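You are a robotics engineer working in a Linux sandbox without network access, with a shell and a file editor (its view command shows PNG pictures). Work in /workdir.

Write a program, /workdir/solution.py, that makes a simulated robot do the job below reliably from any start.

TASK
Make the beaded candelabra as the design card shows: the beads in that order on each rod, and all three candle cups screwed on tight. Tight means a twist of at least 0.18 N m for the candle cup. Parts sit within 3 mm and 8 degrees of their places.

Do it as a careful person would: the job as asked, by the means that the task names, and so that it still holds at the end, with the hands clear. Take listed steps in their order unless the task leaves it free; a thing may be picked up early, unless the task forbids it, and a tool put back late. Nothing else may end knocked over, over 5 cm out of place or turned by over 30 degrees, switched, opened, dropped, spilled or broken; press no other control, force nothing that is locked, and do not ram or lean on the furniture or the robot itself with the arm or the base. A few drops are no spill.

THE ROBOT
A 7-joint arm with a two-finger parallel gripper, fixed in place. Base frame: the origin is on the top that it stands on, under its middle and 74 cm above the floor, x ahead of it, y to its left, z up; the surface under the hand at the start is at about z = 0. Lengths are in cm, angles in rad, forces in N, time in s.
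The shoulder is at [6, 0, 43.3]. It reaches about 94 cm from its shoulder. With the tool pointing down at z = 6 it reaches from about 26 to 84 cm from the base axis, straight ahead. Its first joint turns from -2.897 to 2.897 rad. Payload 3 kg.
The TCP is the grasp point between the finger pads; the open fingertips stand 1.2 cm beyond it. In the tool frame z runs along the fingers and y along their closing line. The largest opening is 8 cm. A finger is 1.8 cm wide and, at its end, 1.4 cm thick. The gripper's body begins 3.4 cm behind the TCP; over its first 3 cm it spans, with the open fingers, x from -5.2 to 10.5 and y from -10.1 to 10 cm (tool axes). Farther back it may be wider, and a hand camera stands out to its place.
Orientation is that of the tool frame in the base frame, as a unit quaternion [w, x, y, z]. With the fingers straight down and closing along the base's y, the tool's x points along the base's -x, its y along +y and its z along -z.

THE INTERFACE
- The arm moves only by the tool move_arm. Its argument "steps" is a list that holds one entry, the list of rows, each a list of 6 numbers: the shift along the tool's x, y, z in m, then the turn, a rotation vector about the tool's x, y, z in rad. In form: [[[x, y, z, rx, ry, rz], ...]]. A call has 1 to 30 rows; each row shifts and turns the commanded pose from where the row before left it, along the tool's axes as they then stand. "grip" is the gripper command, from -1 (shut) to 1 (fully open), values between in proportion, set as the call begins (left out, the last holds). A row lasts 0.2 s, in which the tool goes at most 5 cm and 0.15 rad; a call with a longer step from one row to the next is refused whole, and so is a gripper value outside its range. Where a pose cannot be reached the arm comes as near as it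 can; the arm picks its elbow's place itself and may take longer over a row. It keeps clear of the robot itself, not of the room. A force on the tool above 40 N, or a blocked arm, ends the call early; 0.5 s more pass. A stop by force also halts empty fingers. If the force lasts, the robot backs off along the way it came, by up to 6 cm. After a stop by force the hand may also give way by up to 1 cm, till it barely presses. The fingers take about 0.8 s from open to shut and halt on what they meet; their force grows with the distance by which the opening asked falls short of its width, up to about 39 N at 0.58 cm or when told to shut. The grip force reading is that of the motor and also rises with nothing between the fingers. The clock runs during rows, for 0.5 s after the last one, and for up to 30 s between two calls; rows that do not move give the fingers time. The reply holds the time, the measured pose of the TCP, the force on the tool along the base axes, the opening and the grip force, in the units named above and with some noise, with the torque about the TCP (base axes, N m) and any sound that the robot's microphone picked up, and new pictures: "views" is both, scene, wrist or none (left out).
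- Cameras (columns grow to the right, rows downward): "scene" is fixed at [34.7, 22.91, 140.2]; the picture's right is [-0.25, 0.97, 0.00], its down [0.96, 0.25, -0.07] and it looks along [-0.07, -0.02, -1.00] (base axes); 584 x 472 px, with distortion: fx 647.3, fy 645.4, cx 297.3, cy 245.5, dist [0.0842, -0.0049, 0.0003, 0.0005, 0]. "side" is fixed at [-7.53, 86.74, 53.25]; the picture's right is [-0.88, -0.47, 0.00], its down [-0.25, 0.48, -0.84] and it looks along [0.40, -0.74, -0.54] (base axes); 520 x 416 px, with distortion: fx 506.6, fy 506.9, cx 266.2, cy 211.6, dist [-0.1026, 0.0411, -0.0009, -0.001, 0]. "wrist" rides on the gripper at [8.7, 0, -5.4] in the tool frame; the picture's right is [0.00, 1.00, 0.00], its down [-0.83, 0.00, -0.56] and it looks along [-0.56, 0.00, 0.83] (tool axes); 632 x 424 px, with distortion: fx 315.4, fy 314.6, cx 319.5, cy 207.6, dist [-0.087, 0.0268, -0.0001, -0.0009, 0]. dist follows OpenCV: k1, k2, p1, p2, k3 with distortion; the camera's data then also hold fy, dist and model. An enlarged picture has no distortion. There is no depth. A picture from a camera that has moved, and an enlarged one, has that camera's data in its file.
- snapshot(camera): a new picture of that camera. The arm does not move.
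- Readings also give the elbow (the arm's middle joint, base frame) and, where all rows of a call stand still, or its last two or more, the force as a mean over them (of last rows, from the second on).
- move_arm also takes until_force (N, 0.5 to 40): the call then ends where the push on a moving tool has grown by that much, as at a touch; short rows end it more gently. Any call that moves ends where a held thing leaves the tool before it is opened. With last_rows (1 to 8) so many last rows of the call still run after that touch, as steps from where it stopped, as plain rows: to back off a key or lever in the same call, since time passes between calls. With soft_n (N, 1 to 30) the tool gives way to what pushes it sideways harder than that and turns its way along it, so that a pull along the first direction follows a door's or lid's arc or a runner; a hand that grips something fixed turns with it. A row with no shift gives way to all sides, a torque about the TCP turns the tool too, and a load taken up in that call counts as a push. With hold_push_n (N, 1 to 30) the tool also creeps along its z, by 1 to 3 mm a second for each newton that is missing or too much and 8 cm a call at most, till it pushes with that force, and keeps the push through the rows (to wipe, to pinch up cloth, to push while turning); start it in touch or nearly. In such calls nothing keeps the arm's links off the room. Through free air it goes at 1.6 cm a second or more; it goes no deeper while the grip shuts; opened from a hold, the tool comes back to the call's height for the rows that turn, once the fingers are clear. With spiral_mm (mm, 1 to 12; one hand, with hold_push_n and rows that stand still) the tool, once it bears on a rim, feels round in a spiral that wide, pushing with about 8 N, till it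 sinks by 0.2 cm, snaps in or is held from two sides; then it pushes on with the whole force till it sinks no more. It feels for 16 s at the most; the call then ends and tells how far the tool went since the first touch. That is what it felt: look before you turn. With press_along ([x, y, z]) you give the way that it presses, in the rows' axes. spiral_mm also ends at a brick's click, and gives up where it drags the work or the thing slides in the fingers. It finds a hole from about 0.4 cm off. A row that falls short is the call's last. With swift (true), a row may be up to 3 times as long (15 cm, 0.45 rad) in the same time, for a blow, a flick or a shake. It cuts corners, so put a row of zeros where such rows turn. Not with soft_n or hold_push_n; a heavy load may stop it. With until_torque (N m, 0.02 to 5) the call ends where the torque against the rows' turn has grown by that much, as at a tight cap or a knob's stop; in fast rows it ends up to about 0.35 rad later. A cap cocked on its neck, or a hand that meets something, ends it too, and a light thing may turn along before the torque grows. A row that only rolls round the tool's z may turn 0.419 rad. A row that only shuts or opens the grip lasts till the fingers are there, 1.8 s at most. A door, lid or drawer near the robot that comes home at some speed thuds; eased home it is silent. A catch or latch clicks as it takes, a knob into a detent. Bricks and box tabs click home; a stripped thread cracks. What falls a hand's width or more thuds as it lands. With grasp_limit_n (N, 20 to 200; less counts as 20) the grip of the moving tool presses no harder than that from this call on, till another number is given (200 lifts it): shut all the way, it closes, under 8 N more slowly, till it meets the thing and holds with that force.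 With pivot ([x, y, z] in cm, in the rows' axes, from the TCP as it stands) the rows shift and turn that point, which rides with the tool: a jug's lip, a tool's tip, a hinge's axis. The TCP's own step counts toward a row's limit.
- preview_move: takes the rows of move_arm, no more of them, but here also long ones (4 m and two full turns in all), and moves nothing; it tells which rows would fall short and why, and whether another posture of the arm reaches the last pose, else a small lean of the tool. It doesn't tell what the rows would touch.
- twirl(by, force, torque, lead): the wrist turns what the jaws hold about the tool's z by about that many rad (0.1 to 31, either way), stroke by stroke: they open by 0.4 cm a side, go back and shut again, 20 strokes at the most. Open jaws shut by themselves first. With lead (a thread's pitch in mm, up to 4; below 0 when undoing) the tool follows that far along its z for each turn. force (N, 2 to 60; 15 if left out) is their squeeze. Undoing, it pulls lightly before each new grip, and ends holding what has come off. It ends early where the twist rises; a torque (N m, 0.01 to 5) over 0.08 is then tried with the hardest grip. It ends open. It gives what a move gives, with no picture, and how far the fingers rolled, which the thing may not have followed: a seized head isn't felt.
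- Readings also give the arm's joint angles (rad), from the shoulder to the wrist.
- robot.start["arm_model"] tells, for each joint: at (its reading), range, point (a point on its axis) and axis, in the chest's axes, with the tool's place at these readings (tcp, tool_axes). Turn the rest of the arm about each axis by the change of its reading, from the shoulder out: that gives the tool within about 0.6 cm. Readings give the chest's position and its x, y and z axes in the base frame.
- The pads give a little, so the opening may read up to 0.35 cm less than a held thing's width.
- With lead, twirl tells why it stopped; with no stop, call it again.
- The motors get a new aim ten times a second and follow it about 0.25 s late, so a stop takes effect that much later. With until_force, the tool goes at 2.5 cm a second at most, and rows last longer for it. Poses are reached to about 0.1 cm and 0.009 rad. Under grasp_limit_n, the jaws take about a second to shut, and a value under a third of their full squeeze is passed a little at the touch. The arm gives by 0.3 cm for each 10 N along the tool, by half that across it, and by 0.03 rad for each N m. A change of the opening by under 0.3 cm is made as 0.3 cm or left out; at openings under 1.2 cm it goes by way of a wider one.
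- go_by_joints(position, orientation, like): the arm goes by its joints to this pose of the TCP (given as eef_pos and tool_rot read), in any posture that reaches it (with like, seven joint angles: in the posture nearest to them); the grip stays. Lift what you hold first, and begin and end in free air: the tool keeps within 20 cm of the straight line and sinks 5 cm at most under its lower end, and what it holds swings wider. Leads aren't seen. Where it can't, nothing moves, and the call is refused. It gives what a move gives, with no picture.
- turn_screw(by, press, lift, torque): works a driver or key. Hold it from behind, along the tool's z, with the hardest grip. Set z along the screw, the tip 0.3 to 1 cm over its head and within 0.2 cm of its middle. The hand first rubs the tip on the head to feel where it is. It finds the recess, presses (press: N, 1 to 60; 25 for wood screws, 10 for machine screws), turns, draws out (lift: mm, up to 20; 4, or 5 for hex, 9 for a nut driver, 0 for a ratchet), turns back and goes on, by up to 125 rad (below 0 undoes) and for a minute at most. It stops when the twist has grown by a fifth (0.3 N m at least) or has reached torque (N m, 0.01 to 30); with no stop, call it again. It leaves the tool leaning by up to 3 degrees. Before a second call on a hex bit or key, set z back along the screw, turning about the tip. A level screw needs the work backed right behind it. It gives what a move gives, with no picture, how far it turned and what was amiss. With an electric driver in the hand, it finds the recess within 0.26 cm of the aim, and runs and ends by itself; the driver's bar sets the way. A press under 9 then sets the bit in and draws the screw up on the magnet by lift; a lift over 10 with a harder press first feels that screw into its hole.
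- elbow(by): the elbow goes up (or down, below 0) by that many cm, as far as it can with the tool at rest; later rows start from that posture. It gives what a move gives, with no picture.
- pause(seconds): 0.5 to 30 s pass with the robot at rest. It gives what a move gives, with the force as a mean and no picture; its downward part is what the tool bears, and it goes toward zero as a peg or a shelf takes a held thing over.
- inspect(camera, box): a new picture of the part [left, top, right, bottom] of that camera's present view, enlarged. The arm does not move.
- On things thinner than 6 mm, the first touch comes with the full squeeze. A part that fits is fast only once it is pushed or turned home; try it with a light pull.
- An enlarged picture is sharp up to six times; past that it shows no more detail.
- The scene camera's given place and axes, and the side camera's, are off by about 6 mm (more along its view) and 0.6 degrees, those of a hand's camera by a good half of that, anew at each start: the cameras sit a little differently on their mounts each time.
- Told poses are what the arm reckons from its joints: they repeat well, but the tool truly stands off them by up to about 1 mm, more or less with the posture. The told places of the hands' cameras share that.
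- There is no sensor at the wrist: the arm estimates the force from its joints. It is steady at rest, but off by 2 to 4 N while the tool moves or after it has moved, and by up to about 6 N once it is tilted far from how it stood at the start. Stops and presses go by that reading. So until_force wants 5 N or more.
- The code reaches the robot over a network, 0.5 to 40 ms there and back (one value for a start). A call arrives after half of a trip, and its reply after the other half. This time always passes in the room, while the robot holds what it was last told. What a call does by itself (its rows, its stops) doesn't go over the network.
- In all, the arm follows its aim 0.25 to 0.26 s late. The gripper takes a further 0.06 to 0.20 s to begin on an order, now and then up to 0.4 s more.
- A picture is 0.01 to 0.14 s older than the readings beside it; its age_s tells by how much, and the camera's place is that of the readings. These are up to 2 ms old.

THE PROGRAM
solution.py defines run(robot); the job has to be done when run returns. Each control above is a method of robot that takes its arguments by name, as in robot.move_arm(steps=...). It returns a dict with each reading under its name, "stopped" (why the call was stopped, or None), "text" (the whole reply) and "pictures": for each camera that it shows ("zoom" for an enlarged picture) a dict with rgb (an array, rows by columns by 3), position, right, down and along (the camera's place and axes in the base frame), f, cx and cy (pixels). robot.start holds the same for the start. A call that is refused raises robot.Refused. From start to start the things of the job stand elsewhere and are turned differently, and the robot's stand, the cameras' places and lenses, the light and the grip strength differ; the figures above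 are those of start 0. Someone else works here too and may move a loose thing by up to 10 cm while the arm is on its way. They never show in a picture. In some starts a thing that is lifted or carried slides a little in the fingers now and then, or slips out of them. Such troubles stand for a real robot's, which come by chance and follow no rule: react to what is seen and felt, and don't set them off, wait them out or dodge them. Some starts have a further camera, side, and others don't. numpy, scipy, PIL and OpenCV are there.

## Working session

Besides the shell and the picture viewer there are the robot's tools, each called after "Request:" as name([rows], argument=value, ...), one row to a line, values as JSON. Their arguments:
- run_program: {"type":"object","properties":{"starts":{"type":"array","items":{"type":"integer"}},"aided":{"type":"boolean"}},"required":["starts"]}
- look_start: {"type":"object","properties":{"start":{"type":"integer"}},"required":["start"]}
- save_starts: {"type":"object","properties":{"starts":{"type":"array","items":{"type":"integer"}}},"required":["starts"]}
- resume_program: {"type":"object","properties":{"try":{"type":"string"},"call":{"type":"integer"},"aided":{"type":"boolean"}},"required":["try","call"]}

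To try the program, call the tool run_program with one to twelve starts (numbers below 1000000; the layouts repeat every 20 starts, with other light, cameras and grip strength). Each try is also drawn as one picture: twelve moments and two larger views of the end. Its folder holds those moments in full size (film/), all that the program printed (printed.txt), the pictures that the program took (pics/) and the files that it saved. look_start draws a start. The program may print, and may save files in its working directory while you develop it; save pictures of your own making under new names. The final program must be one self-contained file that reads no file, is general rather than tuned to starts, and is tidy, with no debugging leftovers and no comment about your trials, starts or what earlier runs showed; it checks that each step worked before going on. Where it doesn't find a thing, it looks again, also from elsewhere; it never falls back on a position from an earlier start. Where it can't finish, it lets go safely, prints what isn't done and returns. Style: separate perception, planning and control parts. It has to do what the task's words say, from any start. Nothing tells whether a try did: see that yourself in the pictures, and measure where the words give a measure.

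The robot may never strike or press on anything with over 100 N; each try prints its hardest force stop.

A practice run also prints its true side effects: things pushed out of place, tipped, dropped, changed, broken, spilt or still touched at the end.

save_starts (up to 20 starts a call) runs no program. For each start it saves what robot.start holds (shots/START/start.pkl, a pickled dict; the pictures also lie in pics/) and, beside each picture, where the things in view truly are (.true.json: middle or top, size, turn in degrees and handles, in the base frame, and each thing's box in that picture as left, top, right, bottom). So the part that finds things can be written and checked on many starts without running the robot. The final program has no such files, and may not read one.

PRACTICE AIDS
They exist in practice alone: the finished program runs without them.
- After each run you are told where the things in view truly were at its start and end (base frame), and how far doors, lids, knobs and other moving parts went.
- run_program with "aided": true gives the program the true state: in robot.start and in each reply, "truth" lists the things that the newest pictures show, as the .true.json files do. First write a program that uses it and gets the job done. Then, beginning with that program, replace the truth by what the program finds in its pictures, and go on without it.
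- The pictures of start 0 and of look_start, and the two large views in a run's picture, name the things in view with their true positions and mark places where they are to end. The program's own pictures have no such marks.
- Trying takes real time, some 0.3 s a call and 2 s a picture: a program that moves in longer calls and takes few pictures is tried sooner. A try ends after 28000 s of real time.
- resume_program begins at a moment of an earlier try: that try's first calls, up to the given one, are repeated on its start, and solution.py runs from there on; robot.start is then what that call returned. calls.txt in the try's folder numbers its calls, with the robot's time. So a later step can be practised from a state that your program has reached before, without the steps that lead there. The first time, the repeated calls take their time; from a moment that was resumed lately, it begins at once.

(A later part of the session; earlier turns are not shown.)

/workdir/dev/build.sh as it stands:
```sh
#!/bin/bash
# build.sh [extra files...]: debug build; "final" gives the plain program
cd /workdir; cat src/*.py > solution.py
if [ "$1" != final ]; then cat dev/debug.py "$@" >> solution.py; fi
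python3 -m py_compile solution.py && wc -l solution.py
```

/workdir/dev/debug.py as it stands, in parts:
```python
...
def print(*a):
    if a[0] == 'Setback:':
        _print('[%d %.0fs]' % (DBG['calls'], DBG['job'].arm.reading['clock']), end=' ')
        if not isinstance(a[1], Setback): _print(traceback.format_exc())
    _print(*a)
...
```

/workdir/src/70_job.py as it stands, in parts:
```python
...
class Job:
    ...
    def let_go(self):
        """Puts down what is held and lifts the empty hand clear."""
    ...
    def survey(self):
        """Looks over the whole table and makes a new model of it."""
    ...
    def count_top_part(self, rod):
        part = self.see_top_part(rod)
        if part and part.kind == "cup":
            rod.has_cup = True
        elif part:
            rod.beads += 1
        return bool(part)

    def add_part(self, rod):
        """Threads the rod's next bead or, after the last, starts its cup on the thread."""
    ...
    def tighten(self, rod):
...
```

```bash
cd /workdir; cat src/00_head.py src/10_facts.py; cat tmp/x_wr.py | head -80
```

```text
"""Builds the beaded candelabra: threads the beads on the three rods and screws the cups on.

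Lengths are in cm and angles in rad, in the base frame unless a name says otherwise.
The file has four parts: the facts of the job, perception, planning and control.
"""
from collections import namedtuple
from copy import copy
from dataclasses import dataclass, field, replace
from functools import lru_cache, partial
from itertools import product

import cv2
import numpy as np
from scipy.optimize import least_squares
from scipy.spatial.transform import Rotation

UP = np.array([0.0, 0.0, 1.0])


def unit(v):
    v = np.asarray(v, float)
    return v / np.maximum(np.linalg.norm(v, axis=-1, keepdims=True), 1e-9)


def turn(vector):
    return Rotation.from_rotvec(vector).as_matrix()


def turn_onto(a, b):
    """The smallest rotation that takes direction a to direction b."""
    return turn(unit(np.cross(a, b)) * angle_between(a, b))


def angle_between(a, b):
    return np.arccos(np.clip(np.sum(unit(a) * unit(b), -1), -1, 1))


def turn_between(axes, others):
    """The angle of the rotation from one frame to another."""
    return np.arccos(np.clip((np.sum(axes * others, (-1, -2)) - 1) / 2, -1, 1))


def across(axis):
    """Two unit vectors at right angles to the axis and to each other."""
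    first = unit(np.cross(axis, [0.377, 0.924, 0.061]))
    return first, np.cross(axis, first)


def spread_directions(count):
    """Unit vectors spread evenly over the sphere, the upper half first."""
    i = np.arange(count)
    z = 1 - 2 * i / (count - 1)
    r = np.sqrt(1 - z * z)
    return np.column_stack([r * np.cos(2.39996 * i), r * np.sin(2.39996 * i), z])


def ramp(value, low, high):
    return np.clip((value - low) / (high - low), 0, 1)


@dataclass
class Pose:
    """A place of the tool; the columns of `axes` are its x, y and z."""
    position: np.ndarray
    axes: np.ndarray

    def to_base(self, local):
        return self.position + np.asarray(local) @ self.axes.T

    def to_tool(self, points):
        return (points - self.position) @ self.axes

    def moved(self, shift):
        return Pose(self.position + shift, self.axes)

    def way_to(self, goal):
        """The shift, in base axes, and the turn, in its own axes, that lead to another pose."""
        return goal.position - self.position, Rotation.from_matrix(self.axes.T @ goal.axes).as_rotvec()

    def nearest_on_way(self, goal, pose):
        """The pose on the straight way to a goal that lies nearest to the one given."""
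        (shift, spin), (shifted, spun) = self.way_to(goal), self.way_to(pose)
        share = np.clip((shifted @ shift + 25 * spun @ spin) / (shift @ shift + 25 * spin @ spin + 1e-9), 0, 1)
        return Pose(self.position + share * shift, self.axes @ turn(share * spin))

    def raised_to(self, height):
        return self.moved(UP * max(height - self.position[2], 0))

    def drawn_back_to(self, height):
        return self.moved(self.axes[:, 2] * max(height - self.position[2], 0) / self.axes[2, 2])

    def spun(self, angle):
        """Turned about the upright, clockwise as seen from above."""
        return Pose(self.position, turn(-angle * UP) @ self.axes)


# ======================================================================================
# The job: its parts and their sizes
# ======================================================================================

@dataclass(frozen=True)
class Shape:
    """A turned part. Heights run along its axis from its middle, where it is gripped."""
    radius: float       # where it is gripped
    below: float        # from the middle to the lower end
    above: float        # from the middle to the upper end
    outline: tuple      # (radius, height) points of its convex profile
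    rings: tuple        # sharp circular edges: (radius, height, facing, weight)

    @property
    def widest(self):
        return max(r for r, _ in self.outline)

    @property
    def profile(self):
        """The outline with the rim of the lower end."""
        return np.array(self.outline + ((0.7, -self.below),))

    def depth(self, upness):
        """How far it reaches below its middle when its axis has this upward part."""
        upness = np.asarray(upness)[..., None]
        radii, heights = self.profile.T
        return np.max(radii * np.sqrt(np.maximum(1 - upness ** 2, 0)) - heights * upness, -1)


def bead_shape(radius, half, flat):
    h = np.linspace(-half, half, 25)
    r = np.sqrt(radius ** 2 - (radius ** 2 - flat ** 2) * (h / half) ** 2)
    edges = ((0.27, half - 0.08, 0.7), (0.37, half, 0.4), (flat, half, 0.5))
    rings = tuple((a, s * b, s, w) for s in (1, -1) for a, b, w in edges)
    return Shape(radius, half, half, tuple(zip(r, h)), rings)


ROUND = bead_shape(1.478, 1.25, 0.82)
SHAPES = {
    "gold": bead_shape(1.138, 0.45, 0.92),
    "purple": bead_shape(1.583, 0.55, 1.09),
    "blue": bead_shape(1.187, 1.3, 0.79),
    "teal": ROUND,
    "green": ROUND,
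    "cup": Shape(1.29, 2.3, 1.1, ((2.18, -1.2), (2.18, -1.1), (1.29, 1.1)),
                 ((2.18, -1.1, 1, 1.0), (1.29, 1.1, 1, 1.0), (1.09, 1.1, 1, 1.0))),
}

BASE_SIZE, BASE_TOP = (25.0, 8.4), 2.6
FELT_SIZE, MAT_SIZE, MAT_TOP = (20.4, 20.4), (21.0, 21.0), 0.8
ROD_PLACES, ROD_TIPS = (-8.5, 0.0, 8.5), (10.4, 15.1, 10.4)
ROD_RADIUS, DOME_RADIUS = 0.247, 0.23
CUP_LEAN = 0.65         # the tilt of a cup that rests on its foot and its pan
THREAD_END, THREAD_PITCH, CUP_TRAVEL = 1.45, 0.1, 0.4
FULL_TURN = 2 * np.pi * CUP_TRAVEL / THREAD_PITCH       # from the start of the thread till a cup meets the beads

LIGHT_GRIP_N, FIRM_GRIP_N, HARD_GRIP_N = 20, 28, 200
Grip = namedtuple("Grip", "height opening force")       # on a cup: the TCP over its middle, the open gap, the squeeze
LIGHT_BY_SOCKET, HARD_BY_SOCKET = Grip(0.75, 3.5, LIGHT_GRIP_N), Grip(0.75, 3.5, HARD_GRIP_N)
FIRM_BY_RIM = Grip(-0.7, 5.3, FIRM_GRIP_N)

OUTER_BEADS = ("gold", "teal", "blue", "gold")
MIDDLE_BEADS = ("gold", "green", "purple", "blue", "purple", "green", "gold")
DESIGN = (OUTER_BEADS, MIDDLE_BEADS, OUTER_BEADS)


@dataclass(eq=False)
class Part:
    kind: str
    centre: np.ndarray
    score: float = 1.0
    axis: np.ndarray = field(default_factory=UP.copy)      # taken as upright till it is seen from close by


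@dataclass(eq=False)
class Rod:
    name: str
    design: tuple
    tip: np.ndarray
    beads: int = 0              # how many of its beads are on it
    has_cup: bool = False
    turned: float = 0.0         # how far its cup has been screwed on
    stiff_strokes: int = 0      # how often the fingers have slipped on the cup under a twist
    tight: bool = False

    def seat(self, count):
        """The point of the rod's axis on top of so many beads."""
        return np.append(self.tip[:2], BASE_TOP + sum(2 * SHAPES[kind].above for kind in self.design[:count]))

    @property
    def bare(self):
        return self.tip[2] - self.seat(self.beads)[2]

    @property
    def grips(self):
        """The grips for the cup's next stroke, the best first. The rim gives leverage where the socket slips."""
        if self.turned < FULL_TURN + 1:
            return (LIGHT_BY_SOCKET,)
        return (HARD_BY_SOCKET,) if self.turned < FULL_TURN + 5 else (FIRM_BY_RIM, HARD_BY_SOCKET)

    @property
    def top_part(self):
        """The next bead where it belongs or, when all are on, the cup where it is by now."""
        kind = (self.design + ("cup",))[self.beads]
        proud = max(CUP_TRAVEL - self.turned * THREAD_PITCH / (2 * np.pi), 0) if kind == "cup" else 0
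        return Part(kind, self.seat(self.beads) + (SHAPES[kind].below + proud) * UP)


@dataclass
class Slab:
    """A flat rectangular thing on the table: the base or a mat."""
    centre: np.ndarray
    yaw: float
    size: tuple
    top: float
    score: float = 0.0

    @property
    def along(self):
        return np.array([np.cos(self.yaw), np.sin(self.yaw)])

    def outside(self, xy):
        """How far points lie outside the outline; negative inside."""
        d = xy - self.centre
        lengthwise, sideways = d @ self.along, d @ [-self.along[1], self.along[0]]
        return np.maximum(np.abs(lengthwise) - self.size[0] / 2, np.abs(sideways) - self.size[1] / 2)


STAND = Slab(np.array([-10.0, 4.2]), 0.0, (50.0, 35.4), 10.2)      # the plate that the arm stands on




def show(a, tag):
    r = a.reading; d = Rotation.from_matrix(a.pose.axes @ a.aim.axes.T).as_rotvec()
    say('  %-7s' % tag, 'e', (a.pose.position - a.aim.position).round(2), 'r', (1000 * d).round(0), 'F', r['ft_force'], 'M', r['moment'], 'g %.2f' % r['finger_gap'], a.joints.round(2), (r['stopped'] or '')[:150])
def turn_cup(self, rod, grip, middle):
    arm, (first, last) = self.arm, self.stroke(middle)
    arm.move(first, angle=FAST_TURN, until_force=BUMP_N)
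    idle = np.mean([arm.twist_after(0.03) for _ in range(5)]) if rod.seated else None
    start, pull = arm.aim, -arm.pose.position
    if rod.seated: show(arm, 'idle')
    arm.close(HARD_GRIP_N if rod.seated else LIGHT_GRIP_N)
    pull += arm.pose.position
    if rod.seated:
        show(arm, 'closed')
        twists = [0.0] * 4
        for i in range(int(turn_between(start.axes, last.axes) / 0.07)):
            twists.append(arm.twist_after(0.07) - idle)
            if i < 2 or arm.reading['stopped']: show(arm, 'step')
            if np.mean(twists[-4:]) > AIMED_TORQUE: break
            if arm.reading['stopped'] and i > 2: break
        DBG['tw'].clear()
        twist = np.mean(twists[-4:]); show(arm, 'end')
        arm.run([STILL] * 3); show(arm, 'held'); held = arm.reading['moment'][2]
        rod.tight = twist > LEAST_TORQUE and rod.turned > 24.6
    else:
        arm.screw(turn_between(start.axes, last.axes), until_torque=0.36)
    rod.turned += turn_between(start.axes, arm.aim.axes)
    pull += arm.pose.position
    arm.open(grip.opening)
    if rod.seated:
        show(arm, 'open'); free = arm.reading['moment'][2]
        say('RESULT turned %.1f twist %.2f idle %.2f drop %.2f' % (rod.turned, twist, idle, held - free), np.array(twists[4:]))
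    else: say('stroke %.1f' % rod.turned, arm.joints.round(1), DBG.get('F'))
    rod.seated |= rod.turned > 20
    middle.position[:2] += 0.6 * (pull - arm.pose.position)[:2]
Job.turn_cup = turn_cup
def work(j):
    j.let_go(); j.survey()
    b = j.world.base.centre
    rod = j.rods[1] if b[0] < 27 or abs(b[1] - 2.2) < 0.5 else j.rods[0]
    for _ in range(5):
        try:
            while rod.beads < len(rod.design): j.add_part(rod)
            if not rod.has_cup: j.add_part(rod)
            j.tighten(rod); return
        except Setback as e:
            print('Setback:', e); j.let_go(); j.survey()
            if j.unchecked: j.count_top_part(j.unchecked); j.unchecked = None
Job.work = work
Job.left_to_do = lambda j: []
```

```bash
cd /workdir; cat > tmp/x_one.py <<'EOF'


def work(j):
    j.let_go(); j.survey()
    b = j.world.base.centre
    rod = j.rods[0]
    for _ in range(5):
        try:
            while rod.beads < len(rod.design): j.add_part(rod)
            if not rod.has_cup: j.add_part(rod)
            j.tighten(rod); return
        except Setback as e:
            print('Setback:', e); j.let_go(); j.survey()
            if j.unchecked: j.count_top_part(j.unchecked); j.unchecked = None
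Job.work = work
Job.left_to_do = lambda j: []
EOF
bash dev/build.sh tmp/x_one.py
```

```text
2199 solution.py
```

Request:
run_program(starts=[53,35,28])

```text
start 53: the program ran to its end; ended at 576 s after 488 calls; force stops 0; side effects: none; picture: runs/039_start53/film.png
truly, at the start (base frame, cm): candelabra base middle [33.5, 13.5, 7.5], turned -90.0 degrees; spacer bead middle [40.4, 44.4, 1.3], turned 90.0 degrees; round bead middle [26.5, 43.6, 2.1], turned 130.0 degrees; barrel bead middle [33.0, 48.8, 2.1], turned 170.0 degrees; spacer bead middle [27.9, 30.1, 0.9], turned -69.0 degrees; spacer bead middle [40.5, -10.3, 1.3], turned -74.0 degrees; round bead middle [53.3, -20.7, 1.3], turned 14.0 degrees; barrel bead middle [25.5, -15.0, 2.1], turned 174.0 degrees; spacer bead middle [33.7, -12.0, 1.3], turned -148.0 degrees; spacer bead middle [44.4, -23.4, 1.3], turned 155.0 degrees; round bead middle [45.2, 49.5, 1.4], turned 50.0 degrees; disc bead middle [24.2, -3.0, 0.9], turned -1.0 degrees; barrel bead middle [33.8, 37.8, 2.1], turned 170.0 degrees; disc bead middle [33.9, -17.2, 1.4], turned -108.0 degrees; round bead middle [26.5, 38.4, 2.1], turned -70.0 degrees; spacer bead middle [42.2, -4.5, 1.3], turned 111.0 degrees
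truly, at the end (base frame, cm): candelabra base middle [33.5, 13.5, 7.5], turned -90.0 degrees; spacer bead middle [40.4, 44.4, 1.3], turned 90.0 degrees; round bead middle [33.4, 5.0, 4.7], turned -51.0 degrees; barrel bead middle [33.0, 48.8, 2.1], turned 170.0 degrees; spacer bead middle [33.4, 4.9, 3.0], turned 103.0 degrees; spacer bead middle [40.5, -10.3, 1.3], turned -74.0 degrees; round bead middle [53.3, -20.7, 1.3], turned 14.0 degrees; barrel bead middle [25.5, -15.0, 2.1], turned 174.0 degrees; spacer bead middle [33.7, -12.0, 1.3], turned -148.0 degrees; spacer bead middle [44.4, -23.4, 1.3], turned 155.0 degrees; round bead middle [45.3, 49.5, 1.4], turned 50.0 degrees; disc bead middle [24.2, -3.0, 0.9], turned -1.0 degrees; barrel bead middle [33.4, 4.9, 7.3], turned 30.0 degrees; disc bead middle [33.9, -17.2, 1.4], turned -108.0 degrees; round bead middle [26.5, 38.4, 2.1], turned -70.0 degrees; spacer bead middle [33.4, 5.0, 9.0], turned -4.0 degrees
0.02 [0.28 0.18 0.3  0.39 0.23 0.3  0.11 0.05 0.27 0.33 0.52 0.38]
[484 571s] IDLE -0.03 [ 0.08  0.08 -0.05 -0.09 -0.15]
[484 571s] stroke 27.8 free 0.75 200 1 True [33.55  5.12 12.98] [ 0.7  0.4 -0.7  2.7 -1.9 -0.3  0.9] F ([1.1, -1.0, 1.8], -0.15, 0.2, '')
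[488 575s] !! move_arm [33.45, 4.96, 25.56] [-1.0, -0.4, -0.2] 3.53 ['out of reach, approached as far as the arm can: row 2 (row 2: joint 5, 6 at its end (1 is at the shoulder); short by 1.7 cm and 0.0 rad)']
The candelabra is complete.
                                                                                                                                                                                                                                                                                                                                                                                                                                                                                                                                                                                                                                                                                                                                                                                                                                                                                                                                                                                                                                                                                                                                                                                                                                                                                                                                                                                                                                                                                                                                                                                                                                                                                                                                                                                                                                                                                                                                                                                                                                                                                END

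start 35: the program ran to its end; ended at 797 s after 719 calls; force stops 0; side effects: none; picture: runs/039_start35/film.png
truly, at the start (base frame, cm): candelabra base middle [25.2, 14.7, 7.5], turned 108.0 degrees; spacer bead middle [16.9, 38.6, 1.3], turned -31.0 degrees; round bead middle [22.7, 34.2, 1.5], turned 36.0 degrees; barrel bead middle [-1.4, 30.2, 1.2], turned -163.0 degrees; spacer bead middle [3.0, 36.6, 1.3], turned -173.0 degrees; spacer bead middle [41.6, -2.9, 1.3], turned -129.0 degrees; round bead middle [51.4, -9.5, 2.1], turned 153.0 degrees; barrel bead middle [37.3, 0.2, 2.1], turned -145.0 degrees; spacer bead middle [45.8, -6.2, 1.3], turned -66.0 degrees; spacer bead middle [47.2, -12.6, 1.3], turned -172.0 degrees; round bead middle [20.3, 47.9, 1.5], turned -60.0 degrees; disc bead middle [39.8, 5.3, 1.4], turned 97.0 degrees; barrel bead middle [7.7, 33.3, 2.1], turned -25.0 degrees; disc bead middle [49.2, -2.5, 1.4], turned -65.0 degrees; round bead middle [10.4, 36.9, 2.1], turned -128.0 degrees; spacer bead middle [45.3, 8.8, 1.3], turned -71.0 degrees
truly, at the end (base frame, cm): candelabra base middle [25.2, 14.7, 7.5], turned 108.0 degrees; spacer bead middle [27.8, 6.6, 3.0], turned 87.0 degrees; round bead middle [27.8, 6.6, 4.7], turned -61.0 degrees; barrel bead middle [-1.4, 30.2, 1.2], turned -163.0 degrees; spacer bead middle [3.0, 36.6, 1.3], turned -173.0 degrees; spacer bead middle [41.6, -3.0, 1.3], turned -146.0 degrees; round bead middle [51.4, -9.5, 2.1], turned 153.0 degrees; barrel bead middle [27.8, 6.6, 7.3], turned 33.0 degrees; spacer bead middle [45.8, -6.2, 1.3], turned -66.0 degrees; spacer bead middle [47.2, -12.6, 1.3], turned -172.0 degrees; round bead middle [20.3, 47.9,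 1.5], turned -60.0 degrees; disc bead middle [39.8, 5.3, 1.4], turned 97.0 degrees; barrel bead middle [7.7, 33.3, 2.1], turned -25.0 degrees; disc bead middle [49.2, -2.5, 1.4], turned -65.0 degrees; round bead middle [10.4, 36.9, 2.1], turned -128.0 degrees; spacer bead middle [27.8, 6.6, 9.0], turned 66.0 degrees
18 -0.05 -0.12]
[709 788s] WRING 0.54 idle -0.18 [0.68 0.73 0.77]
[715 793s] IDLE -0.09 [ 0.1  -0.02 -0.02 -0.23 -0.26]
[715 793s] stroke 30.8 free -0.7 28 3 True [27.82  6.69 11.12] [-0.   0.3  0.   2.8 -2.2  0.   0. ] F ([-0.3, -2.0, -3.1], -0.26, 0.1, '')
[719 796s] !! move_arm [27.65, 6.65, 26.67] [-0.2, -0.2, -3.7] 5.27 ['out of reach, approached as far as the arm can: row 2 (row 2: joint 5, 6 at its end (1 is at the shoulder); short by 0.7 cm and 0.0 rad)']
The candelabra is complete.
                                                                                                                                                                                                                                                                                                                                                                                                                                                                                                                                                                                                                                                                                                                                                                                                                                                                                                                                                                                                                                                                                                                                                                                                                                                                                                                                                                                                                                                                                                                                                                                                                                                 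                                                                                                                                                                                                                                                                                                                                                                                                                               END

start 28: the program ran to its end; ended at 551 s after 469 calls; force stops 0; side effects: none; picture: runs/039_start28/film.png
truly, at the start (base frame, cm): candelabra base middle [40.8, 1.8, 7.5], turned -142.0 degrees; spacer bead middle [44.1, 18.5, 0.5], turned 47.0 degrees; round bead middle [21.5, 23.1, 2.1], turned -40.0 degrees; barrel bead middle [35.9, 28.6, 1.2], turned 135.0 degrees; spacer bead middle [25.6, 11.5, 0.9], turned -5.0 degrees; spacer bead middle [54.1, -18.8, 1.3], turned 48.0 degrees; round bead middle [80.6, -13.5, 1.3], turned 18.0 degrees; barrel bead middle [59.5, -20.8, 2.1], turned -27.0 degrees; spacer bead middle [66.7, -9.1, 1.3], turned 15.0 degrees; spacer bead middle [62.0, -24.5, 1.3], turned 136.0 degrees; round bead middle [17.2, 28.4, 2.1], turned -71.0 degrees; disc bead middle [55.4, -8.9, 1.4], turned -144.0 degrees; barrel bead middle [26.7, 19.0, 2.1], turned 91.0 degrees; disc bead middle [62.8, -16.2, 1.4], turned -64.0 degrees; round bead middle [19.9, 17.6, 2.1], turned -25.0 degrees; spacer bead middle [58.8, -13.1, 1.3], turned -178.0 degrees
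truly, at the end (base frame, cm): candelabra base middle [40.8, 1.8, 7.5], turned -143.0 degrees; spacer bead middle [34.1, -3.3, 3.0], turned -169.0 degrees; round bead middle [34.1, -3.4, 4.7], turned 152.0 degrees; barrel bead middle [35.9, 28.6, 1.2], turned 135.0 degrees; spacer bead middle [34.1, -3.4, 9.0], turned 104.0 degrees; spacer bead middle [54.1, -18.8, 1.3], turned 48.0 degrees; round bead middle [80.6, -13.5, 1.3], turned 18.0 degrees; barrel bead middle [59.5, -20.8, 2.1], turned -27.0 degrees; spacer bead middle [66.8, -9.1, 1.3], turned 15.0 degrees; spacer bead middle [62.0, -24.5, 1.3], turned 136.0 degrees; round bead middle [17.2, 28.3, 2.1], turned -71.0 degrees; disc bead middle [55.4, -8.9, 1.4], turned -144.0 degrees; barrel bead middle [34.0, -3.3, 7.3], turned 36.0 degrees; disc bead middle [62.8, -16.2, 1.4], turned -64.0 degrees; round bead middle [19.8, 17.5, 2.1], turned -25.0 degrees; spacer bead middle [58.8, -13.1, 1.3], turned -178.0 degrees
  0.3   0.39  0.3   0.22  0.25  0.11  0.12 -0.04  0.26  0.23  0.25]
[465 547s] IDLE 0.02 [-0.02 -0.01  0.04  0.02  0.05]
[465 547s] stroke 27.9 free 0.75 200 1 True [34.02 -3.38 12.96] [ 0.4  0.5 -0.8  2.7 -1.9 -0.3  1.3] F ([-1.5, 1.4, -2.0], 0.05, 0.0, '')
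[469 550s] !! move_arm [33.92, -3.36, 23.36] [-1.7, -1.8, 0.4] 3.46 ['out of reach, approached as far as the arm can: row 1 (row 1: joint 6, 7 at its end (1 is at the shoulder); short by 1.3 cm and 0.0 rad)']
The candelabra is complete.
                                                                                                                                                                                                                                                                                                                                                                                                                                                                                                                                                                                                                                                                                                                                                                                                                                                                                                                                                                                                                                                                                                                                                                                                                                                                                                                                                                                                                                                                                                                                                                                                                                                                                                                                                                                                                                                                                                                                                                                                                                                                                END
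```

```bash
cd /workdir; for s in 53 35 28; do echo == $s; grep -E '!!|Setback|REFUSED|SLID|STOPPED|WRING|IDLE|stroke (2[3-9]|3)' runs/039_start$s/printed.txt | cut -c1-230; ls runs/039_start$s | grep -v pkl; done
```

```text
== 53
[353 407s] stroke 3.8 free 0.75 20 0 False [33.49  4.98 12.98] [ 0.6  0.4 -0.6  2.7 -2.1 -0.3  1. ] F ([-2.8, -0.4, 1.8], -0.11, 18.0, '')
[443 530s] stroke 23.7 free 0.75 20 0 False [33.59  5.1  12.98] [ 0.6  0.4 -0.7  2.7 -2.  -0.3  0.9] F ([1.0, -0.2, -1.0], 0.02, 21.5, '')
[448 537s] stroke 24.8 free 0.75 20 0 False [33.57  5.11 12.98] [ 0.6  0.4 -0.7  2.7 -2.  -0.3  0.9] F ([0.8, -1.2, -2.8], -0.09, 21.6, '')
[453 544s] stroke 25.9 free 0.75 20 0 False [33.55  5.12 12.98] [ 0.6  0.4 -0.7  2.7 -1.9 -0.3  0.9] F ([-2.5, -1.4, 4.8], 0.05, 20.9, '')
[458 551s] stroke 27.0 free 0.75 20 0 False [33.54  5.12 12.98] [ 0.7  0.4 -0.7  2.7 -1.9 -0.3  0.9] F ([-0.4, -1.0, 0.3], 0.0, 18.2, '')
[465 557s] IDLE -0.02 [-0.02  0.02  0.01 -0.06 -0.06]
[478 567s] WRING 0.38 idle -0.02 [0.28 0.18 0.3  0.39 0.23 0.3  0.11 0.05 0.27 0.33 0.52 0.38]
[484 571s] IDLE -0.03 [ 0.08  0.08 -0.05 -0.09 -0.15]
[484 571s] stroke 27.8 free 0.75 200 1 True [33.55  5.12 12.98] [ 0.7  0.4 -0.7  2.7 -1.9 -0.3  0.9] F ([1.1, -1.0, 1.8], -0.15, 0.2, '')
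[488 575s] !! move_arm [33.45, 4.96, 25.56] [-1.0, -0.4, -0.2] 3.53 ['out of reach, approached as far as the arm can: row 2 (row 2: joint 5, 6 at its end (1 is at the shoulder); short by 1.7 cm and 0.0 rad)']
calls.txt
film
film.png
pics
printed.txt
solution.py
== 35
[95 91s] !! move_arm [41.55, -2.91, 11.74] [3.1, 1.0, -3.8] 0.0 ['stopped in row 3: the held thing left the tool; the commanded pose is now the measured one']
[95 92s] Setback: the gold part has left the fingers
[427 475s] REFUSED go_by_joints it found no way there; nothing moved
[473 532s] stroke 3.9 free 0.75 20 0 False [27.69  6.54 12.93] [-0.2  0.3  0.6  2.8  2.4 -0.1 -0.8] F ([-0.9, -4.1, 1.1], -0.05, 20.9, '')
[563 649s] stroke 23.7 free 0.75 20 0 False [27.71  6.47 12.93] [-0.2  0.3  0.6  2.8  2.2 -0.1 -0.6] F ([2.6, 2.1, -1.7], 0.1, 20.7, '')
[568 656s] stroke 24.8 free 0.75 20 0 False [27.72  6.47 12.93] [-0.2  0.3  0.7  2.8  2.2 -0.1 -0.5] F ([2.8, 0.0, -1.8], -0.12, 21.4, '')
[573 663s] stroke 25.9 free 0.75 20 0 False [27.73  6.47 12.93] [-0.2  0.3  0.6  2.8  2.2 -0.1 -0.6] F ([3.8, 0.8, -3.5], 0.09, 21.0, '')
[578 669s] stroke 27.0 free 0.75 20 0 False [27.72  6.47 12.93] [-0.2  0.3  0.7  2.8  2.2 -0.1 -0.5] F ([4.4, 0.4, -2.4], 0.33, 21.2, '')
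[585 675s] IDLE 0.08 [-0.02  0.13  0.06  0.15  0.1 ]
[599 686s] WRING 0.08 idle 0.08 [ 0.14  0.09  0.05  0.07 -0.2  -0.   -0.05 -0.18 -0.29 -0.11 -0.16 -0.1   0.15]
[600 686s] stroke 27.9 free 0.75 200 0 False [27.73  6.5  12.93] [-0.2  0.3  0.7  2.8  2.2 -0.1 -0.6] F ([2.6, 0.0, -2.1], 0.23, 21.2, '')
[607 692s] IDLE -0.05 [-0.08 -0.05 -0.09 -0.02 -0.02]
[621 703s] WRING 0.24 idle -0.05 [ 0.22  0.24 -0.17  0.01  0.07  0.16  0.23  0.27  0.19  0.28  0.19  0.01  0.13]
[627 709s] IDLE -0.04 [-0.04  0.1  -0.01 -0.15 -0.08]
[627 709s] stroke 28.8 free 0.75 200 1 False [27.74  6.52 12.93] [-0.2  0.3  0.6  2.8  2.3 -0.1 -0.5] F ([1.5, 0.7, -2.1], -0.08, 0.0, '')
[634 715s] IDLE -0.09 [ 0.   -0.05 -0.1  -0.14 -0.17]
[648 727s] WRING 0.31 idle -0.09 [ 0.1   0.04  0.21  0.18  0.2   0.4   0.33  0.31  0.15  0.07 -0.06  0.04  0.2 ]
[654 732s] IDLE 0.14 [0.11 0.03 0.08 0.18 0.3 ]
[654 732s] stroke 29.7 free 0.75 200 1 False [27.74  6.53 12.93] [-0.2  0.3  0.6  2.8  2.3 -0.1 -0.5] F ([1.0, -0.1, -2.3], 0.3, 0.0, '')
[661 738s] IDLE -0.12 [-0.12 -0.15 -0.18 -0.15  0.  ]
[675 749s] WRING 0.35 idle -0.12 [0.24 0.28 0.19 0.24 0.08 0.34 0.43 0.29 0.34 0.15 0.14 0.15 0.08]
[681 754s] IDLE -0.02 [-0.08 -0.08 -0.05  0.04  0.08]
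[681 754s] stroke 30.6 free 0.75 200 2 False [27.74  6.55 12.93] [-0.1  0.3  0.6  2.8  2.3 -0.1 -0.5] F ([1.3, 1.6, -2.5], 0.08, 0.0, '')
[705 784s] IDLE -0.18 [-0.25 -0.29 -0.18 -0.05 -0.12]
[709 788s] WRING 0.54 idle -0.18 [0.68 0.73 0.77]
[715 793s] IDLE -0.09 [ 0.1  -0.02 -0.02 -0.23 -0.26]
[715 793s] stroke 30.8 free -0.7 28 3 True [27.82  6.69 11.12] [-0.   0.3  0.   2.8 -2.2  0.   0. ] F ([-0.3, -2.0, -3.1], -0.26, 0.1, '')
[719 796s] !! move_arm [27.65, 6.65, 26.67] [-0.2, -0.2, -3.7] 5.27 ['out of reach, approached as far as the arm can: row 2 (row 2: joint 5, 6 at its end (1 is at the shoulder); short by 0.7 cm and 0.0 rad)']
calls.txt
film
film.png
pics
printed.txt
solution.py
== 28
[333 380s] stroke 3.8 free 0.75 20 0 False [33.99 -3.31 12.96] [ 0.3  0.4 -0.7  2.7 -2.  -0.3  1.4] F ([-0.9, -1.3, -1.3], 0.03, 17.5, '')
[423 506s] stroke 23.7 free 0.75 20 0 False [34.   -3.39 12.96] [ 0.4  0.4 -0.8  2.7 -1.9 -0.3  1.3] F ([-1.7, -2.6, 0.3], 0.01, 15.4, '')
[428 512s] stroke 24.8 free 0.75 20 0 False [34.02 -3.38 12.96] [ 0.4  0.4 -0.7  2.7 -1.9 -0.3  1.3] F ([-1.1, -1.7, 0.0], 0.12, 18.3, '')
[433 519s] stroke 25.9 free 0.75 20 0 False [34.01 -3.37 12.96] [ 0.4  0.5 -0.8  2.7 -1.9 -0.3  1.3] F ([-2.4, 0.3, 0.0], 0.05, 15.7, '')
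[438 527s] stroke 27.0 free 0.75 20 0 False [34.01 -3.37 12.96] [ 0.4  0.4 -0.8  2.7 -1.9 -0.3  1.3] F ([-1.9, -1.7, 2.2], 0.02, 15.2, '')
[445 532s] IDLE 0.03 [ 0.04 -0.01  0.05  0.01  0.07]
[459 543s] WRING 0.30 idle 0.03 [ 0.06  0.21  0.3   0.39  0.3   0.22  0.25  0.11  0.12 -0.04  0.26  0.23  0.25]
[465 547s] IDLE 0.02 [-0.02 -0.01  0.04  0.02  0.05]
[465 547s] stroke 27.9 free 0.75 200 1 True [34.02 -3.38 12.96] [ 0.4  0.5 -0.8  2.7 -1.9 -0.3  1.3] F ([-1.5, 1.4, -2.0], 0.05, 0.0, '')
[469 550s] !! move_arm [33.92, -3.36, 23.36] [-1.7, -1.8, 0.4] 3.46 ['out of reach, approached as far as the arm can: row 1 (row 1: joint 6, 7 at its end (1 is at the shoulder); short by 1.3 cm and 0.0 rad)']
calls.txt
film
film.png
pics
printed.txt
solution.py
```

```bash
cd /workdir; grep -h -E 'WRING' runs/032_start*/printed.txt | cut -c1-160 | head -70; ls runs | tail -25 | tr '\n' ' '
```

```text
[1290 1680s] WRING 0.44 idle 0.03 [-0.07  0.07  0.06 -0.02 -0.03  0.06 -0.09  0.11  0.1   0.23  0.29  0.16  0.42  0.41  0.43  0.49]
[1500 1962s] WRING 0.27 idle 0.06 [-0.12  0.01  0.08  0.06 -0.01  0.08  0.08 -0.02 -0.05  0.15 -0.01  0.31  0.33  0.25  0.12  0.07  0.33  0.57]
[1513 1974s] WRING 0.42 idle 0.05 [ 0.02  0.06 -0.04 -0.02 -0.03  0.23  0.45  0.53  0.48]
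[1715 2232s] WRING 0.04 idle 0.03 [-0.01 -0.1   0.08  0.07 -0.05 -0.09  0.05  0.05 -0.06  0.1  -0.03 -0.04  0.03  0.03 -0.07  0.01  0.   -0.07]
[1737 2251s] WRING 0.09 idle 0.04 [-0.02 -0.13 -0.02  0.07  0.08 -0.01 -0.03  0.02 -0.01 -0.01  0.   -0.09  0.03  0.1  -0.02  0.21  0.07  0.02]
[1759 2270s] WRING 0.27 idle 0.01 [-0.05 -0.03  0.06 -0.06  0.08  0.06 -0.17  0.28  0.04  0.13  0.25  0.22  0.36  0.13  0.15  0.32  0.32  0.29]
[1778 2287s] WRING 0.41 idle 0.06 [ 0.02  0.04 -0.06  0.08 -0.09 -0.03  0.24  0.29  0.14  0.15  0.26  0.49  0.32  0.36  0.48]
[990 1143s] WRING 0.08 idle 0.15 [-0.02 -0.06  0.02  0.05  0.   -0.02 -0.03  0.08 -0.01  0.07 -0.08 -0.12 -0.04 -0.1   0.1   0.13 -0.03  0.13]
[1012 1162s] WRING 0.03 idle 0.14 [ 0.08  0.15 -0.07  0.   -0.16 -0.03 -0.04  0.   -0.07 -0.18 -0.06 -0.07 -0.07  0.    0.06 -0.04  0.06  0.03]
[1034 1181s] WRING 0.25 idle 0.09 [-0.05  0.02  0.   -0.02  0.04  0.1   0.24  0.17  0.38  0.2   0.    0.05 -0.04 -0.16 -0.11 -0.02 -0.01  0.05]
[1056 1199s] WRING 0.41 idle 0.15 [ 0.04 -0.05 -0.03  0.03  0.01 -0.02 -0.03 -0.06  0.08  0.01  0.02  0.01  0.12  0.28  0.33  0.29  0.51  0.51]
[1262 1442s] WRING 0.08 idle 0.12 [ 0.08  0.08 -0.02 -0.06 -0.09 -0.06  0.04 -0.02 -0.02  0.05  0.18  0.1  -0.04 -0.05 -0.01  0.06 -0.12 -0.08]
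[1284 1460s] WRING 0.01 idle 0.12 [ 0.02  0.04 -0.05 -0.03  0.04 -0.08  0.02 -0.03 -0.09 -0.08  0.06  0.04 -0.09  0.03 -0.06 -0.15 -0.21 -0.02]
[1306 1478s] WRING 0.02 idle 0.12 [ 0.01 -0.01 -0.02  0.02  0.   -0.01  0.08  0.02 -0.11 -0.03 -0.05 -0.07 -0.04 -0.08 -0.08 -0.1  -0.07  0.07]
[1328 1495s] WRING 0.28 idle 0.09 [ 0.08  0.06 -0.06 -0.09 -0.01  0.05  0.13  0.04  0.02  0.02  0.12  0.08  0.08  0.17  0.36  0.24  0.22  0.29]
[1345 1509s] WRING 0.40 idle 0.25 [ 0.05  0.07  0.05 -0.09 -0.09  0.25  0.39  0.36  0.07  0.35  0.3   0.51  0.45]
[1579 1786s] WRING 0.13 idle 0.16 [ 0.02 -0.09 -0.03  0.05  0.05  0.11  0.08 -0.02  0.17  0.12  0.17  0.05 -0.01  0.02 -0.01 -0.02 -0.05 -0.14]
[1601 1805s] WRING 0.07 idle 0.05 [ 0.02  0.04  0.02 -0.04 -0.03 -0.06 -0.07 -0.12 -0.05  0.01 -0.04 -0.18 -0.04  0.04 -0.01 -0.01  0.19  0.11]
[1611 1814s] WRING 0.00 idle 0.21 [ 0.04  0.02  0.02  0.02 -0.08 -0.24]
[1633 1832s] WRING 0.21 idle 0.11 [ 0.08 -0.   -0.   -0.05 -0.02 -0.01  0.09  0.15  0.05 -0.05  0.03  0.04  0.08  0.22  0.06  0.14  0.25  0.38]
[1643 1841s] WRING 0.00 idle 0.06 [ 0.02 -0.03 -0.04  0.03  0.   -0.04]
[1653 1849s] WRING 0.00 idle -0.08 [ 0.06  0.03 -0.03 -0.04 -0.01  0.37]
[1663 1857s] WRING 0.00 idle 0.09 [ 0.03  0.09 -0.01 -0.05 -0.07 -0.03]
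[1673 1865s] WRING 0.00 idle 0.07 [-0.01  0.02  0.05  0.04 -0.09 -0.15]
[1683 1874s] WRING 0.00 idle 0.05 [-0.07 -0.01  0.04 -0.02  0.07 -0.01]
[1693 1882s] WRING 0.00 idle 0.10 [-0.05 -0.01 -0.    0.04  0.03  0.07]
[1703 1892s] WRING 0.00 idle 0.22 [-0.01 -0.02 -0.01 -0.02  0.04  0.25]
[1713 1900s] WRING 0.00 idle 0.15 [-0.07 -0.02  0.05 -0.04  0.06  0.2 ]
[1723 1909s] WRING 0.00 idle 0.09 [ 0.03  0.    0.04  0.01 -0.09  0.19]
[1733 1918s] WRING 0.00 idle 0.06 [-0.02 -0.03  0.03 -0.01  0.04  0.27]
[1743 1927s] WRING 0.00 idle 0.06 [-0.07 -0.04  0.03 -0.01  0.1   0.16]
[1753 1934s] WRING 0.00 idle 0.03 [ 0.01 -0.06 -0.08  0.03  0.09  0.36]
[1864 2034s] WRING 0.37 idle 0.14 [ 0.05  0.07 -0.04 -0.01 -0.05 -0.1   0.1   0.21  0.15  0.22  0.12  0.3   0.41  0.3   0.48]
[1405 1599s] WRING 0.16 idle 0.03 [ 0.11  0.06 -0.02 -0.08 -0.07  0.09  0.09  0.05  0.    0.01 -0.04  0.12 -0.04  0.03  0.12  0.16  0.15  0.19]
[1423 1614s] WRING 0.37 idle 0.09 [-0.02  0.04  0.   -0.01 -0.02  0.15  0.2   0.2   0.22  0.26  0.32  0.26  0.45  0.45]
[1636 1884s] WRING 0.12 idle 0.05 [ 0.08 -0.   -0.01 -0.02 -0.03 -0.08  0.1   0.07 -0.   -0.03  0.04 -0.03  0.07  0.04  0.11  0.15  0.13  0.12]
[1658 1902s] WRING 0.08 idle 0.03 [-0.   -0.02 -0.02 -0.02  0.07  0.02 -0.02  0.1   0.09  0.1   0.05  0.05  0.03  0.08  0.08  0.09 -0.01  0.12]
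[1680 1920s] WRING 0.11 idle -0.00 [ 0.01 -0.02  0.    0.   -0.01  0.03  0.06  0.07  0.09  0.09  0.15  0.1  -0.07  0.05  0.03  0.06  0.1   0.07]
[1702 1937s] WRING 0.14 idle 0.02 [-0.02  0.02  0.04 -0.01 -0.03 -0.03 -0.03  0.06  0.14  0.12  0.11  0.19  0.14  0.07  0.03  0.06  0.04  0.11]
[1723 1954s] WRING 0.36 idle 0.04 [ 0.05  0.06 -0.04 -0.03 -0.04  0.09  0.    0.1   0.11  0.09  0.18  0.28  0.24  0.39  0.38  0.31  0.36]
[1917 2190s] WRING 0.09 idle 0.10 [ 0.02 -0.03 -0.05 -0.01  0.05 -0.01  0.05  0.   -0.02 -0.05  0.06  0.12  0.14  0.02 -0.13 -0.16 -0.12  0.02]
[1939 2208s] WRING 0.02 idle 0.08 [-0.01  0.02  0.01  0.03 -0.04 -0.04 -0.13 -0.04  0.06 -0.   -0.03 -0.11  0.03  0.07  0.02 -0.03 -0.11 -0.04]
[1961 2225s] WRING 0.15 idle 0.10 [ 0.01 -0.02  0.04  0.05 -0.1  -0.08  0.02  0.04  0.04  0.11 -0.01  0.11  0.04  0.03  0.19  0.14  0.16  0.09]
[1983 2242s] WRING 0.10 idle 0.05 [-0.04 -0.02 -0.    0.03  0.04 -0.04 -0.01  0.07  0.04  0.17  0.1   0.08  0.05  0.12  0.15  0.01  0.03  0.14]
[2005 2260s] WRING 0.04 idle 0.18 [-0.01  0.03  0.04 -0.05 -0.03 -0.03  0.06 -0.03 -0.01  0.11  0.01 -0.29 -0.19 -0.12  0.03  0.06  0.05 -0.08]
[2021 2272s] WRING 0.36 idle 0.08 [ 0.01 -0.03  0.02 -0.03  0.04  0.22  0.29  0.01  0.33  0.31  0.48  0.33]
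[1084 1268s] WRING 0.43 idle -0.09 [ 0.01 -0.02 -0.04  0.07 -0.04  0.17  0.15  0.06  0.25  0.34  0.29  0.29  0.29  0.48  0.3   0.62]
[1301 1532s] WRING 0.37 idle -0.07 [ 0.01 -0.05 -0.03  0.    0.06  0.4   0.26  0.32  0.37  0.35  0.14  0.45  0.48  0.42]
[1497 1773s] WRING 0.11 idle -0.06 [ 0.02  0.03 -0.04 -0.01  0.01 -0.06  0.01 -0.09 -0.01 -0.11  0.16  0.13  0.04  0.13 -0.   -0.02 -0.05 -0.02]
[1519 1791s] WRING 0.03 idle -0.02 [ 0.    0.01  0.   -0.05  0.04 -0.02  0.02 -0.1  -0.06  0.03  0.03  0.09 -0.05 -0.02  0.04 -0.1  -0.01 -0.09]
[1541 1809s] WRING 0.03 idle -0.05 [-0.   -0.12  0.01  0.03  0.09 -0.07  0.08  0.08 -0.05 -0.04  0.01  0.04  0.09 -0.03 -0.03 -0.    0.02  0.03]
[1563 1827s] WRING 0.39 idle -0.11 [-0.03 -0.   -0.   -0.01  0.06  0.16  0.22  0.16  0.23  0.28  0.32  0.11  0.3   0.25  0.41  0.37  0.39  0.41]
[1125 1233s] WRING 0.27 idle -0.06 [ 0.07  0.03 -0.11 -0.04  0.05 -0.01 -0.09 -0.03  0.13  0.21  0.25  0.19  0.22  0.23  0.18  0.2   0.38  0.33]
[1139 1245s] WRING 0.38 idle 0.05 [-0.    0.04  0.04 -0.01 -0.05  0.15  0.34  0.35  0.43  0.41]
[1350 1510s] WRING 0.21 idle -0.04 [ 0.01 -0.04 -0.01  0.04  0.02  0.06  0.09  0.02  0.01  0.02  0.06  0.19  0.14  0.09  0.22  0.24  0.11  0.27]
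[1363 1521s] WRING 0.46 idle -0.09 [ 0.04  0.02 -0.02 -0.   -0.03  0.33  0.36  0.57  0.57]
[1567 1768s] WRING 0.38 idle -0.02 [-0.02  0.03  0.02 -0.02 -0.03  0.1   0.16  0.03  0.24  0.28  0.35  0.42  0.3   0.45]
[1076 1255s] WRING 0.00 idle -0.10 [-0.   -0.   -0.    0.04 -0.03  0.02]
[1086 1264s] WRING 0.00 idle -0.05 [ 0.04 -0.04 -0.04  0.01  0.03  0.02]
[1096 1272s] WRING 0.00 idle -0.06 [-0.05 -0.02  0.06  0.01  0.01 -0.09]
[1106 1280s] WRING 0.00 idle -0.17 [ 0.06 -0.06 -0.1   0.    0.1   0.14]
[1116 1288s] WRING 0.00 idle -0.18 [ 0.   -0.06 -0.03  0.08  0.01 -0.02]
[1126 1296s] WRING 0.00 idle -0.07 [-0.03  0.03  0.03  0.02 -0.05  0.01]
[1136 1305s] WRING 0.00 idle -0.12 [ 0.05 -0.01 -0.05  0.   -0.01  0.07]
[1146 1312s] WRING 0.00 idle -0.01 [-0.08 -0.08  0.05  0.07  0.06  0.02]
[1156 1320s] WRING 0.00 idle -0.13 [-0.07 -0.03 -0.05  0.05  0.12  0.13]
[1166 1329s] WRING 0.00 idle -0.08 [-0.02  0.02 -0.   -0.    0.02 -0.05]
[1186 1345s] WRING 0.00 idle -0.08 [ 0.   -0.04  0.05  0.05 -0.06 -0.16 -0.14 -0.07  0.03 -0.07 -0.04 -0.01 -0.06 -0.11 -0.01  0.02]
[1196 1354s] WRING 0.00 idle -0.08 [ 0.03  0.04  0.   -0.03 -0.06  0.06]
[1206 1363s] WRING 0.00 idle -0.10 [-0.01  0.01  0.    0.   -0.02  0.05]
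032_start43 032_start44 032_start46 032_start48 032_start51 032_start53 032_start55 032_start56 032_start57 032_start59 032_start62 033_start55 034_start43 034_start53 034_start55 034_start57 035_start43 035_start53 035_start55 036_start55 037_start55 038_start55 039_start28 039_start35 039_start53 
```

```bash
cd /workdir; grep -H -E 'RESULT' runs/03[3-8]_*/printed.txt | cut -c6-200 | sed 's/.printed.txt//' | head -90
```

```text
034_start43:[543 583s] RESULT turned 21.3 twist 0.03 idle 0.16 drop 0.02 [ 0.12  0.    0.12  0.11  0.08  0.02 -0.01  0.    0.04  0.03 -0.06  0.06  0.06]
034_start43:[566 602s] RESULT turned 22.2 twist 0.06 idle 0.19 drop 0.04 [-0.03 -0.02 -0.05  0.08  0.01  0.07  0.1   0.09  0.07  0.02  0.15  0.07  0.01]
034_start43:[589 621s] RESULT turned 23.1 twist 0.01 idle 0.11 drop 0.02 [ 0.03  0.11  0.09  0.03  0.01 -0.03 -0.06 -0.01  0.05  0.01 -0.01  0.02  0.02]
034_start43:[603 634s] RESULT turned 23.1 twist 0.08 idle 0.14 drop -0.08 [ 0.12  0.16  0.09 -0.05]
034_start43:[617 646s] RESULT turned 23.1 twist 0.08 idle 0.15 drop -0.04 [0.14 0.1  0.03 0.04]
034_start43:[631 657s] RESULT turned 23.1 twist -0.02 idle 0.16 drop 0.03 [-0.07 -0.01  0.07 -0.08]
034_start43:[645 668s] RESULT turned 23.2 twist -0.12 idle 0.28 drop 0.06 [-0.09 -0.13 -0.01 -0.24]
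034_start43:[659 679s] RESULT turned 23.2 twist 0.06 idle 0.16 drop 0.14 [0.1  0.07 0.01 0.05]
034_start43:[682 696s] RESULT turned 24.1 twist -0.14 idle 0.16 drop 0.04 [ 0.13 -0.02 -0.01 -0.07  0.01  0.01 -0.02 -0.11 -0.08 -0.11 -0.17 -0.25 -0.04]
034_start43:[696 708s] RESULT turned 24.1 twist -0.06 idle 0.15 drop -0.03 [-0.14 -0.05 -0.04 -0.01]
034_start43:[710 718s] RESULT turned 24.1 twist 0.06 idle 0.10 drop 0.06 [ 0.   -0.06  0.25  0.05]
034_start43:[724 728s] RESULT turned 24.1 twist -0.12 idle 0.21 drop 0.20 [ 0.12 -0.26 -0.21 -0.13]
034_start43:[738 738s] RESULT turned 24.1 twist 0.01 idle 0.12 drop 0.12 [-0.02  0.04  0.02  0.01]
034_start43:[761 754s] RESULT turned 25.0 twist 0.12 idle 0.11 drop 0.02 [-0.01  0.09  0.01 -0.14  0.05  0.19  0.14  0.01 -0.    0.09  0.02  0.13  0.25]
034_start43:[784 774s] RESULT turned 25.9 twist 0.16 idle 0.27 drop 0.22 [-0.03 -0.11 -0.08  0.01  0.03 -0.01 -0.12 -0.05 -0.01  0.1   0.1   0.21  0.24]
034_start43:[806 793s] RESULT turned 26.6 twist 0.42 idle 0.22 drop 0.53 [ 0.03 -0.22  0.31  0.15  0.29 -0.13 -0.08  0.31  0.23  0.43  0.42  0.6 ]
034_start53:[460 536s] RESULT turned 21.3 twist -0.09 idle 0.00 drop 0.02 [-0.05 -0.07 -0.12 -0.03  0.04 -0.02  0.04 -0.07 -0.05 -0.07 -0.04 -0.06 -0.17]
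034_start53:[476 550s] RESULT turned 21.5 twist -0.08 idle -0.05 drop 0.01 [-0.09 -0.05 -0.   -0.11 -0.12 -0.08]
034_start53:[490 562s] RESULT turned 21.6 twist 0.05 idle -0.11 drop 0.04 [ 0.04  0.11  0.09 -0.05]
034_start53:[513 580s] RESULT turned 22.6 twist 0.06 idle -0.11 drop 0.02 [-0.05 -0.01  0.06  0.01  0.01  0.11 -0.01 -0.1  -0.02  0.14  0.05  0.12 -0.08]
034_start53:[536 599s] RESULT turned 23.5 twist 0.06 idle -0.10 drop 0.07 [-0.09  0.01  0.09  0.01  0.08 -0.06  0.12 -0.03  0.02  0.11  0.05  0.06  0.  ]
034_start53:[550 611s] RESULT turned 23.7 twist 0.01 idle -0.08 drop 0.01 [ 0.07  0.02  0.01 -0.05]
034_start53:[567 625s] RESULT turned 24.1 twist -0.02 idle -0.07 drop -0.07 [-0.01 -0.09 -0.04  0.04  0.03 -0.15  0.  ]
034_start53:[589 644s] RESULT turned 24.9 twist 0.04 idle -0.07 drop 0.07 [-0.19 -0.1  -0.11 -0.12  0.1   0.07  0.03 -0.03  0.08  0.13 -0.09  0.02]
034_start53:[608 661s] RESULT turned 25.5 twist -0.13 idle -0.04 drop 0.08 [ 0.06 -0.13  0.1  -0.1  -0.01 -0.12 -0.09 -0.16 -0.14]
034_start53:[622 673s] RESULT turned 25.7 twist 0.14 idle -0.09 drop -0.02 [0.14 0.14 0.12 0.17]
034_start53:[640 687s] RESULT turned 26.3 twist 0.37 idle -0.07 drop 0.22 [0.16 0.36 0.36 0.24 0.27 0.3  0.39 0.52]
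034_start55:[570 637s] RESULT turned 21.3 twist 0.01 idle 0.08 drop -0.01 [-0.02  0.13 -0.06 -0.07  0.03  0.06  0.09 -0.13  0.01 -0.   -0.01 -0.    0.05]
034_start55:[593 656s] RESULT turned 22.2 twist 0.16 idle -0.01 drop 0.01 [ 0.02  0.1   0.02  0.02 -0.04  0.14  0.14  0.05  0.08  0.26  0.17  0.11  0.1 ]
034_start55:[616 674s] RESULT turned 23.1 twist 0.01 idle 0.03 drop -0.09 [-0.02  0.02  0.05  0.1   0.02  0.03  0.12  0.06 -0.01  0.08 -0.07 -0.05  0.09]
034_start55:[639 694s] RESULT turned 24.0 twist -0.03 idle 0.03 drop 0.03 [ 0.04  0.1   0.02  0.05  0.02  0.02  0.02  0.1  -0.03  0.01 -0.16  0.    0.02]
034_start55:[662 713s] RESULT turned 24.9 twist -0.04 idle 0.09 drop 0.05 [-0.09  0.07  0.03 -0.04 -0.02  0.11 -0.   -0.07  0.02 -0.11 -0.04 -0.04  0.03]
034_start55:[685 733s] RESULT turned 25.8 twist 0.06 idle -0.04 drop 0.05 [0.03 0.1  0.2  0.11 0.14 0.09 0.18 0.12 0.11 0.06 0.05 0.03 0.1 ]
034_start55:[708 752s] RESULT turned 26.7 twist 0.15 idle 0.10 drop 0.08 [-0.02 -0.01 -0.12 -0.18  0.05  0.13  0.09  0.16  0.13  0.13  0.14  0.16  0.15]
034_start55:[730 771s] RESULT turned 27.6 twist 0.37 idle 0.05 drop 0.22 [0.3  0.29 0.27 0.27 0.29 0.4  0.35 0.32 0.31 0.33 0.45 0.4 ]
034_start57:[825 964s] RESULT turned 21.3 twist 0.13 idle 0.08 drop 0.07 [-0.06 -0.08 -0.06  0.01 -0.06 -0.02 -0.06 -0.09 -0.09  0.06  0.12  0.2   0.13]
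034_start57:[848 983s] RESULT turned 22.2 twist 0.10 idle 0.09 drop 0.01 [-0.03  0.09  0.11  0.14  0.16  0.13  0.09  0.09  0.01  0.03  0.1   0.1   0.14]
034_start57:[871 1004s] RESULT turned 23.1 twist 0.13 idle 0.09 drop 0.06 [ 0.01 -0.   -0.   -0.01  0.05  0.13  0.04  0.14  0.14  0.17  0.12  0.14  0.09]
034_start57:[894 1023s] RESULT turned 24.0 twist -0.07 idle 0.27 drop 0.05 [-0.1  -0.1   0.01 -0.04 -0.21 -0.12 -0.13 -0.08 -0.12 -0.11 -0.12 -0.05 -0.02]
034_start57:[917 1042s] RESULT turned 24.9 twist -0.03 idle 0.24 drop -0.04 [-0.03 -0.   -0.09 -0.18 -0.21 -0.07 -0.04  0.05  0.07  0.01 -0.02 -0.07 -0.01]
034_start57:[940 1061s] RESULT turned 25.8 twist 0.02 idle 0.18 drop 0.03 [ 0.1   0.1   0.05 -0.04  0.12  0.09  0.12 -0.13 -0.05 -0.11 -0.07  0.1   0.13]
034_start57:[957 1076s] RESULT turned 26.3 twist 0.42 idle 0.16 drop 0.30 [0.09 0.05 0.07 0.42 0.3  0.48 0.48]
```

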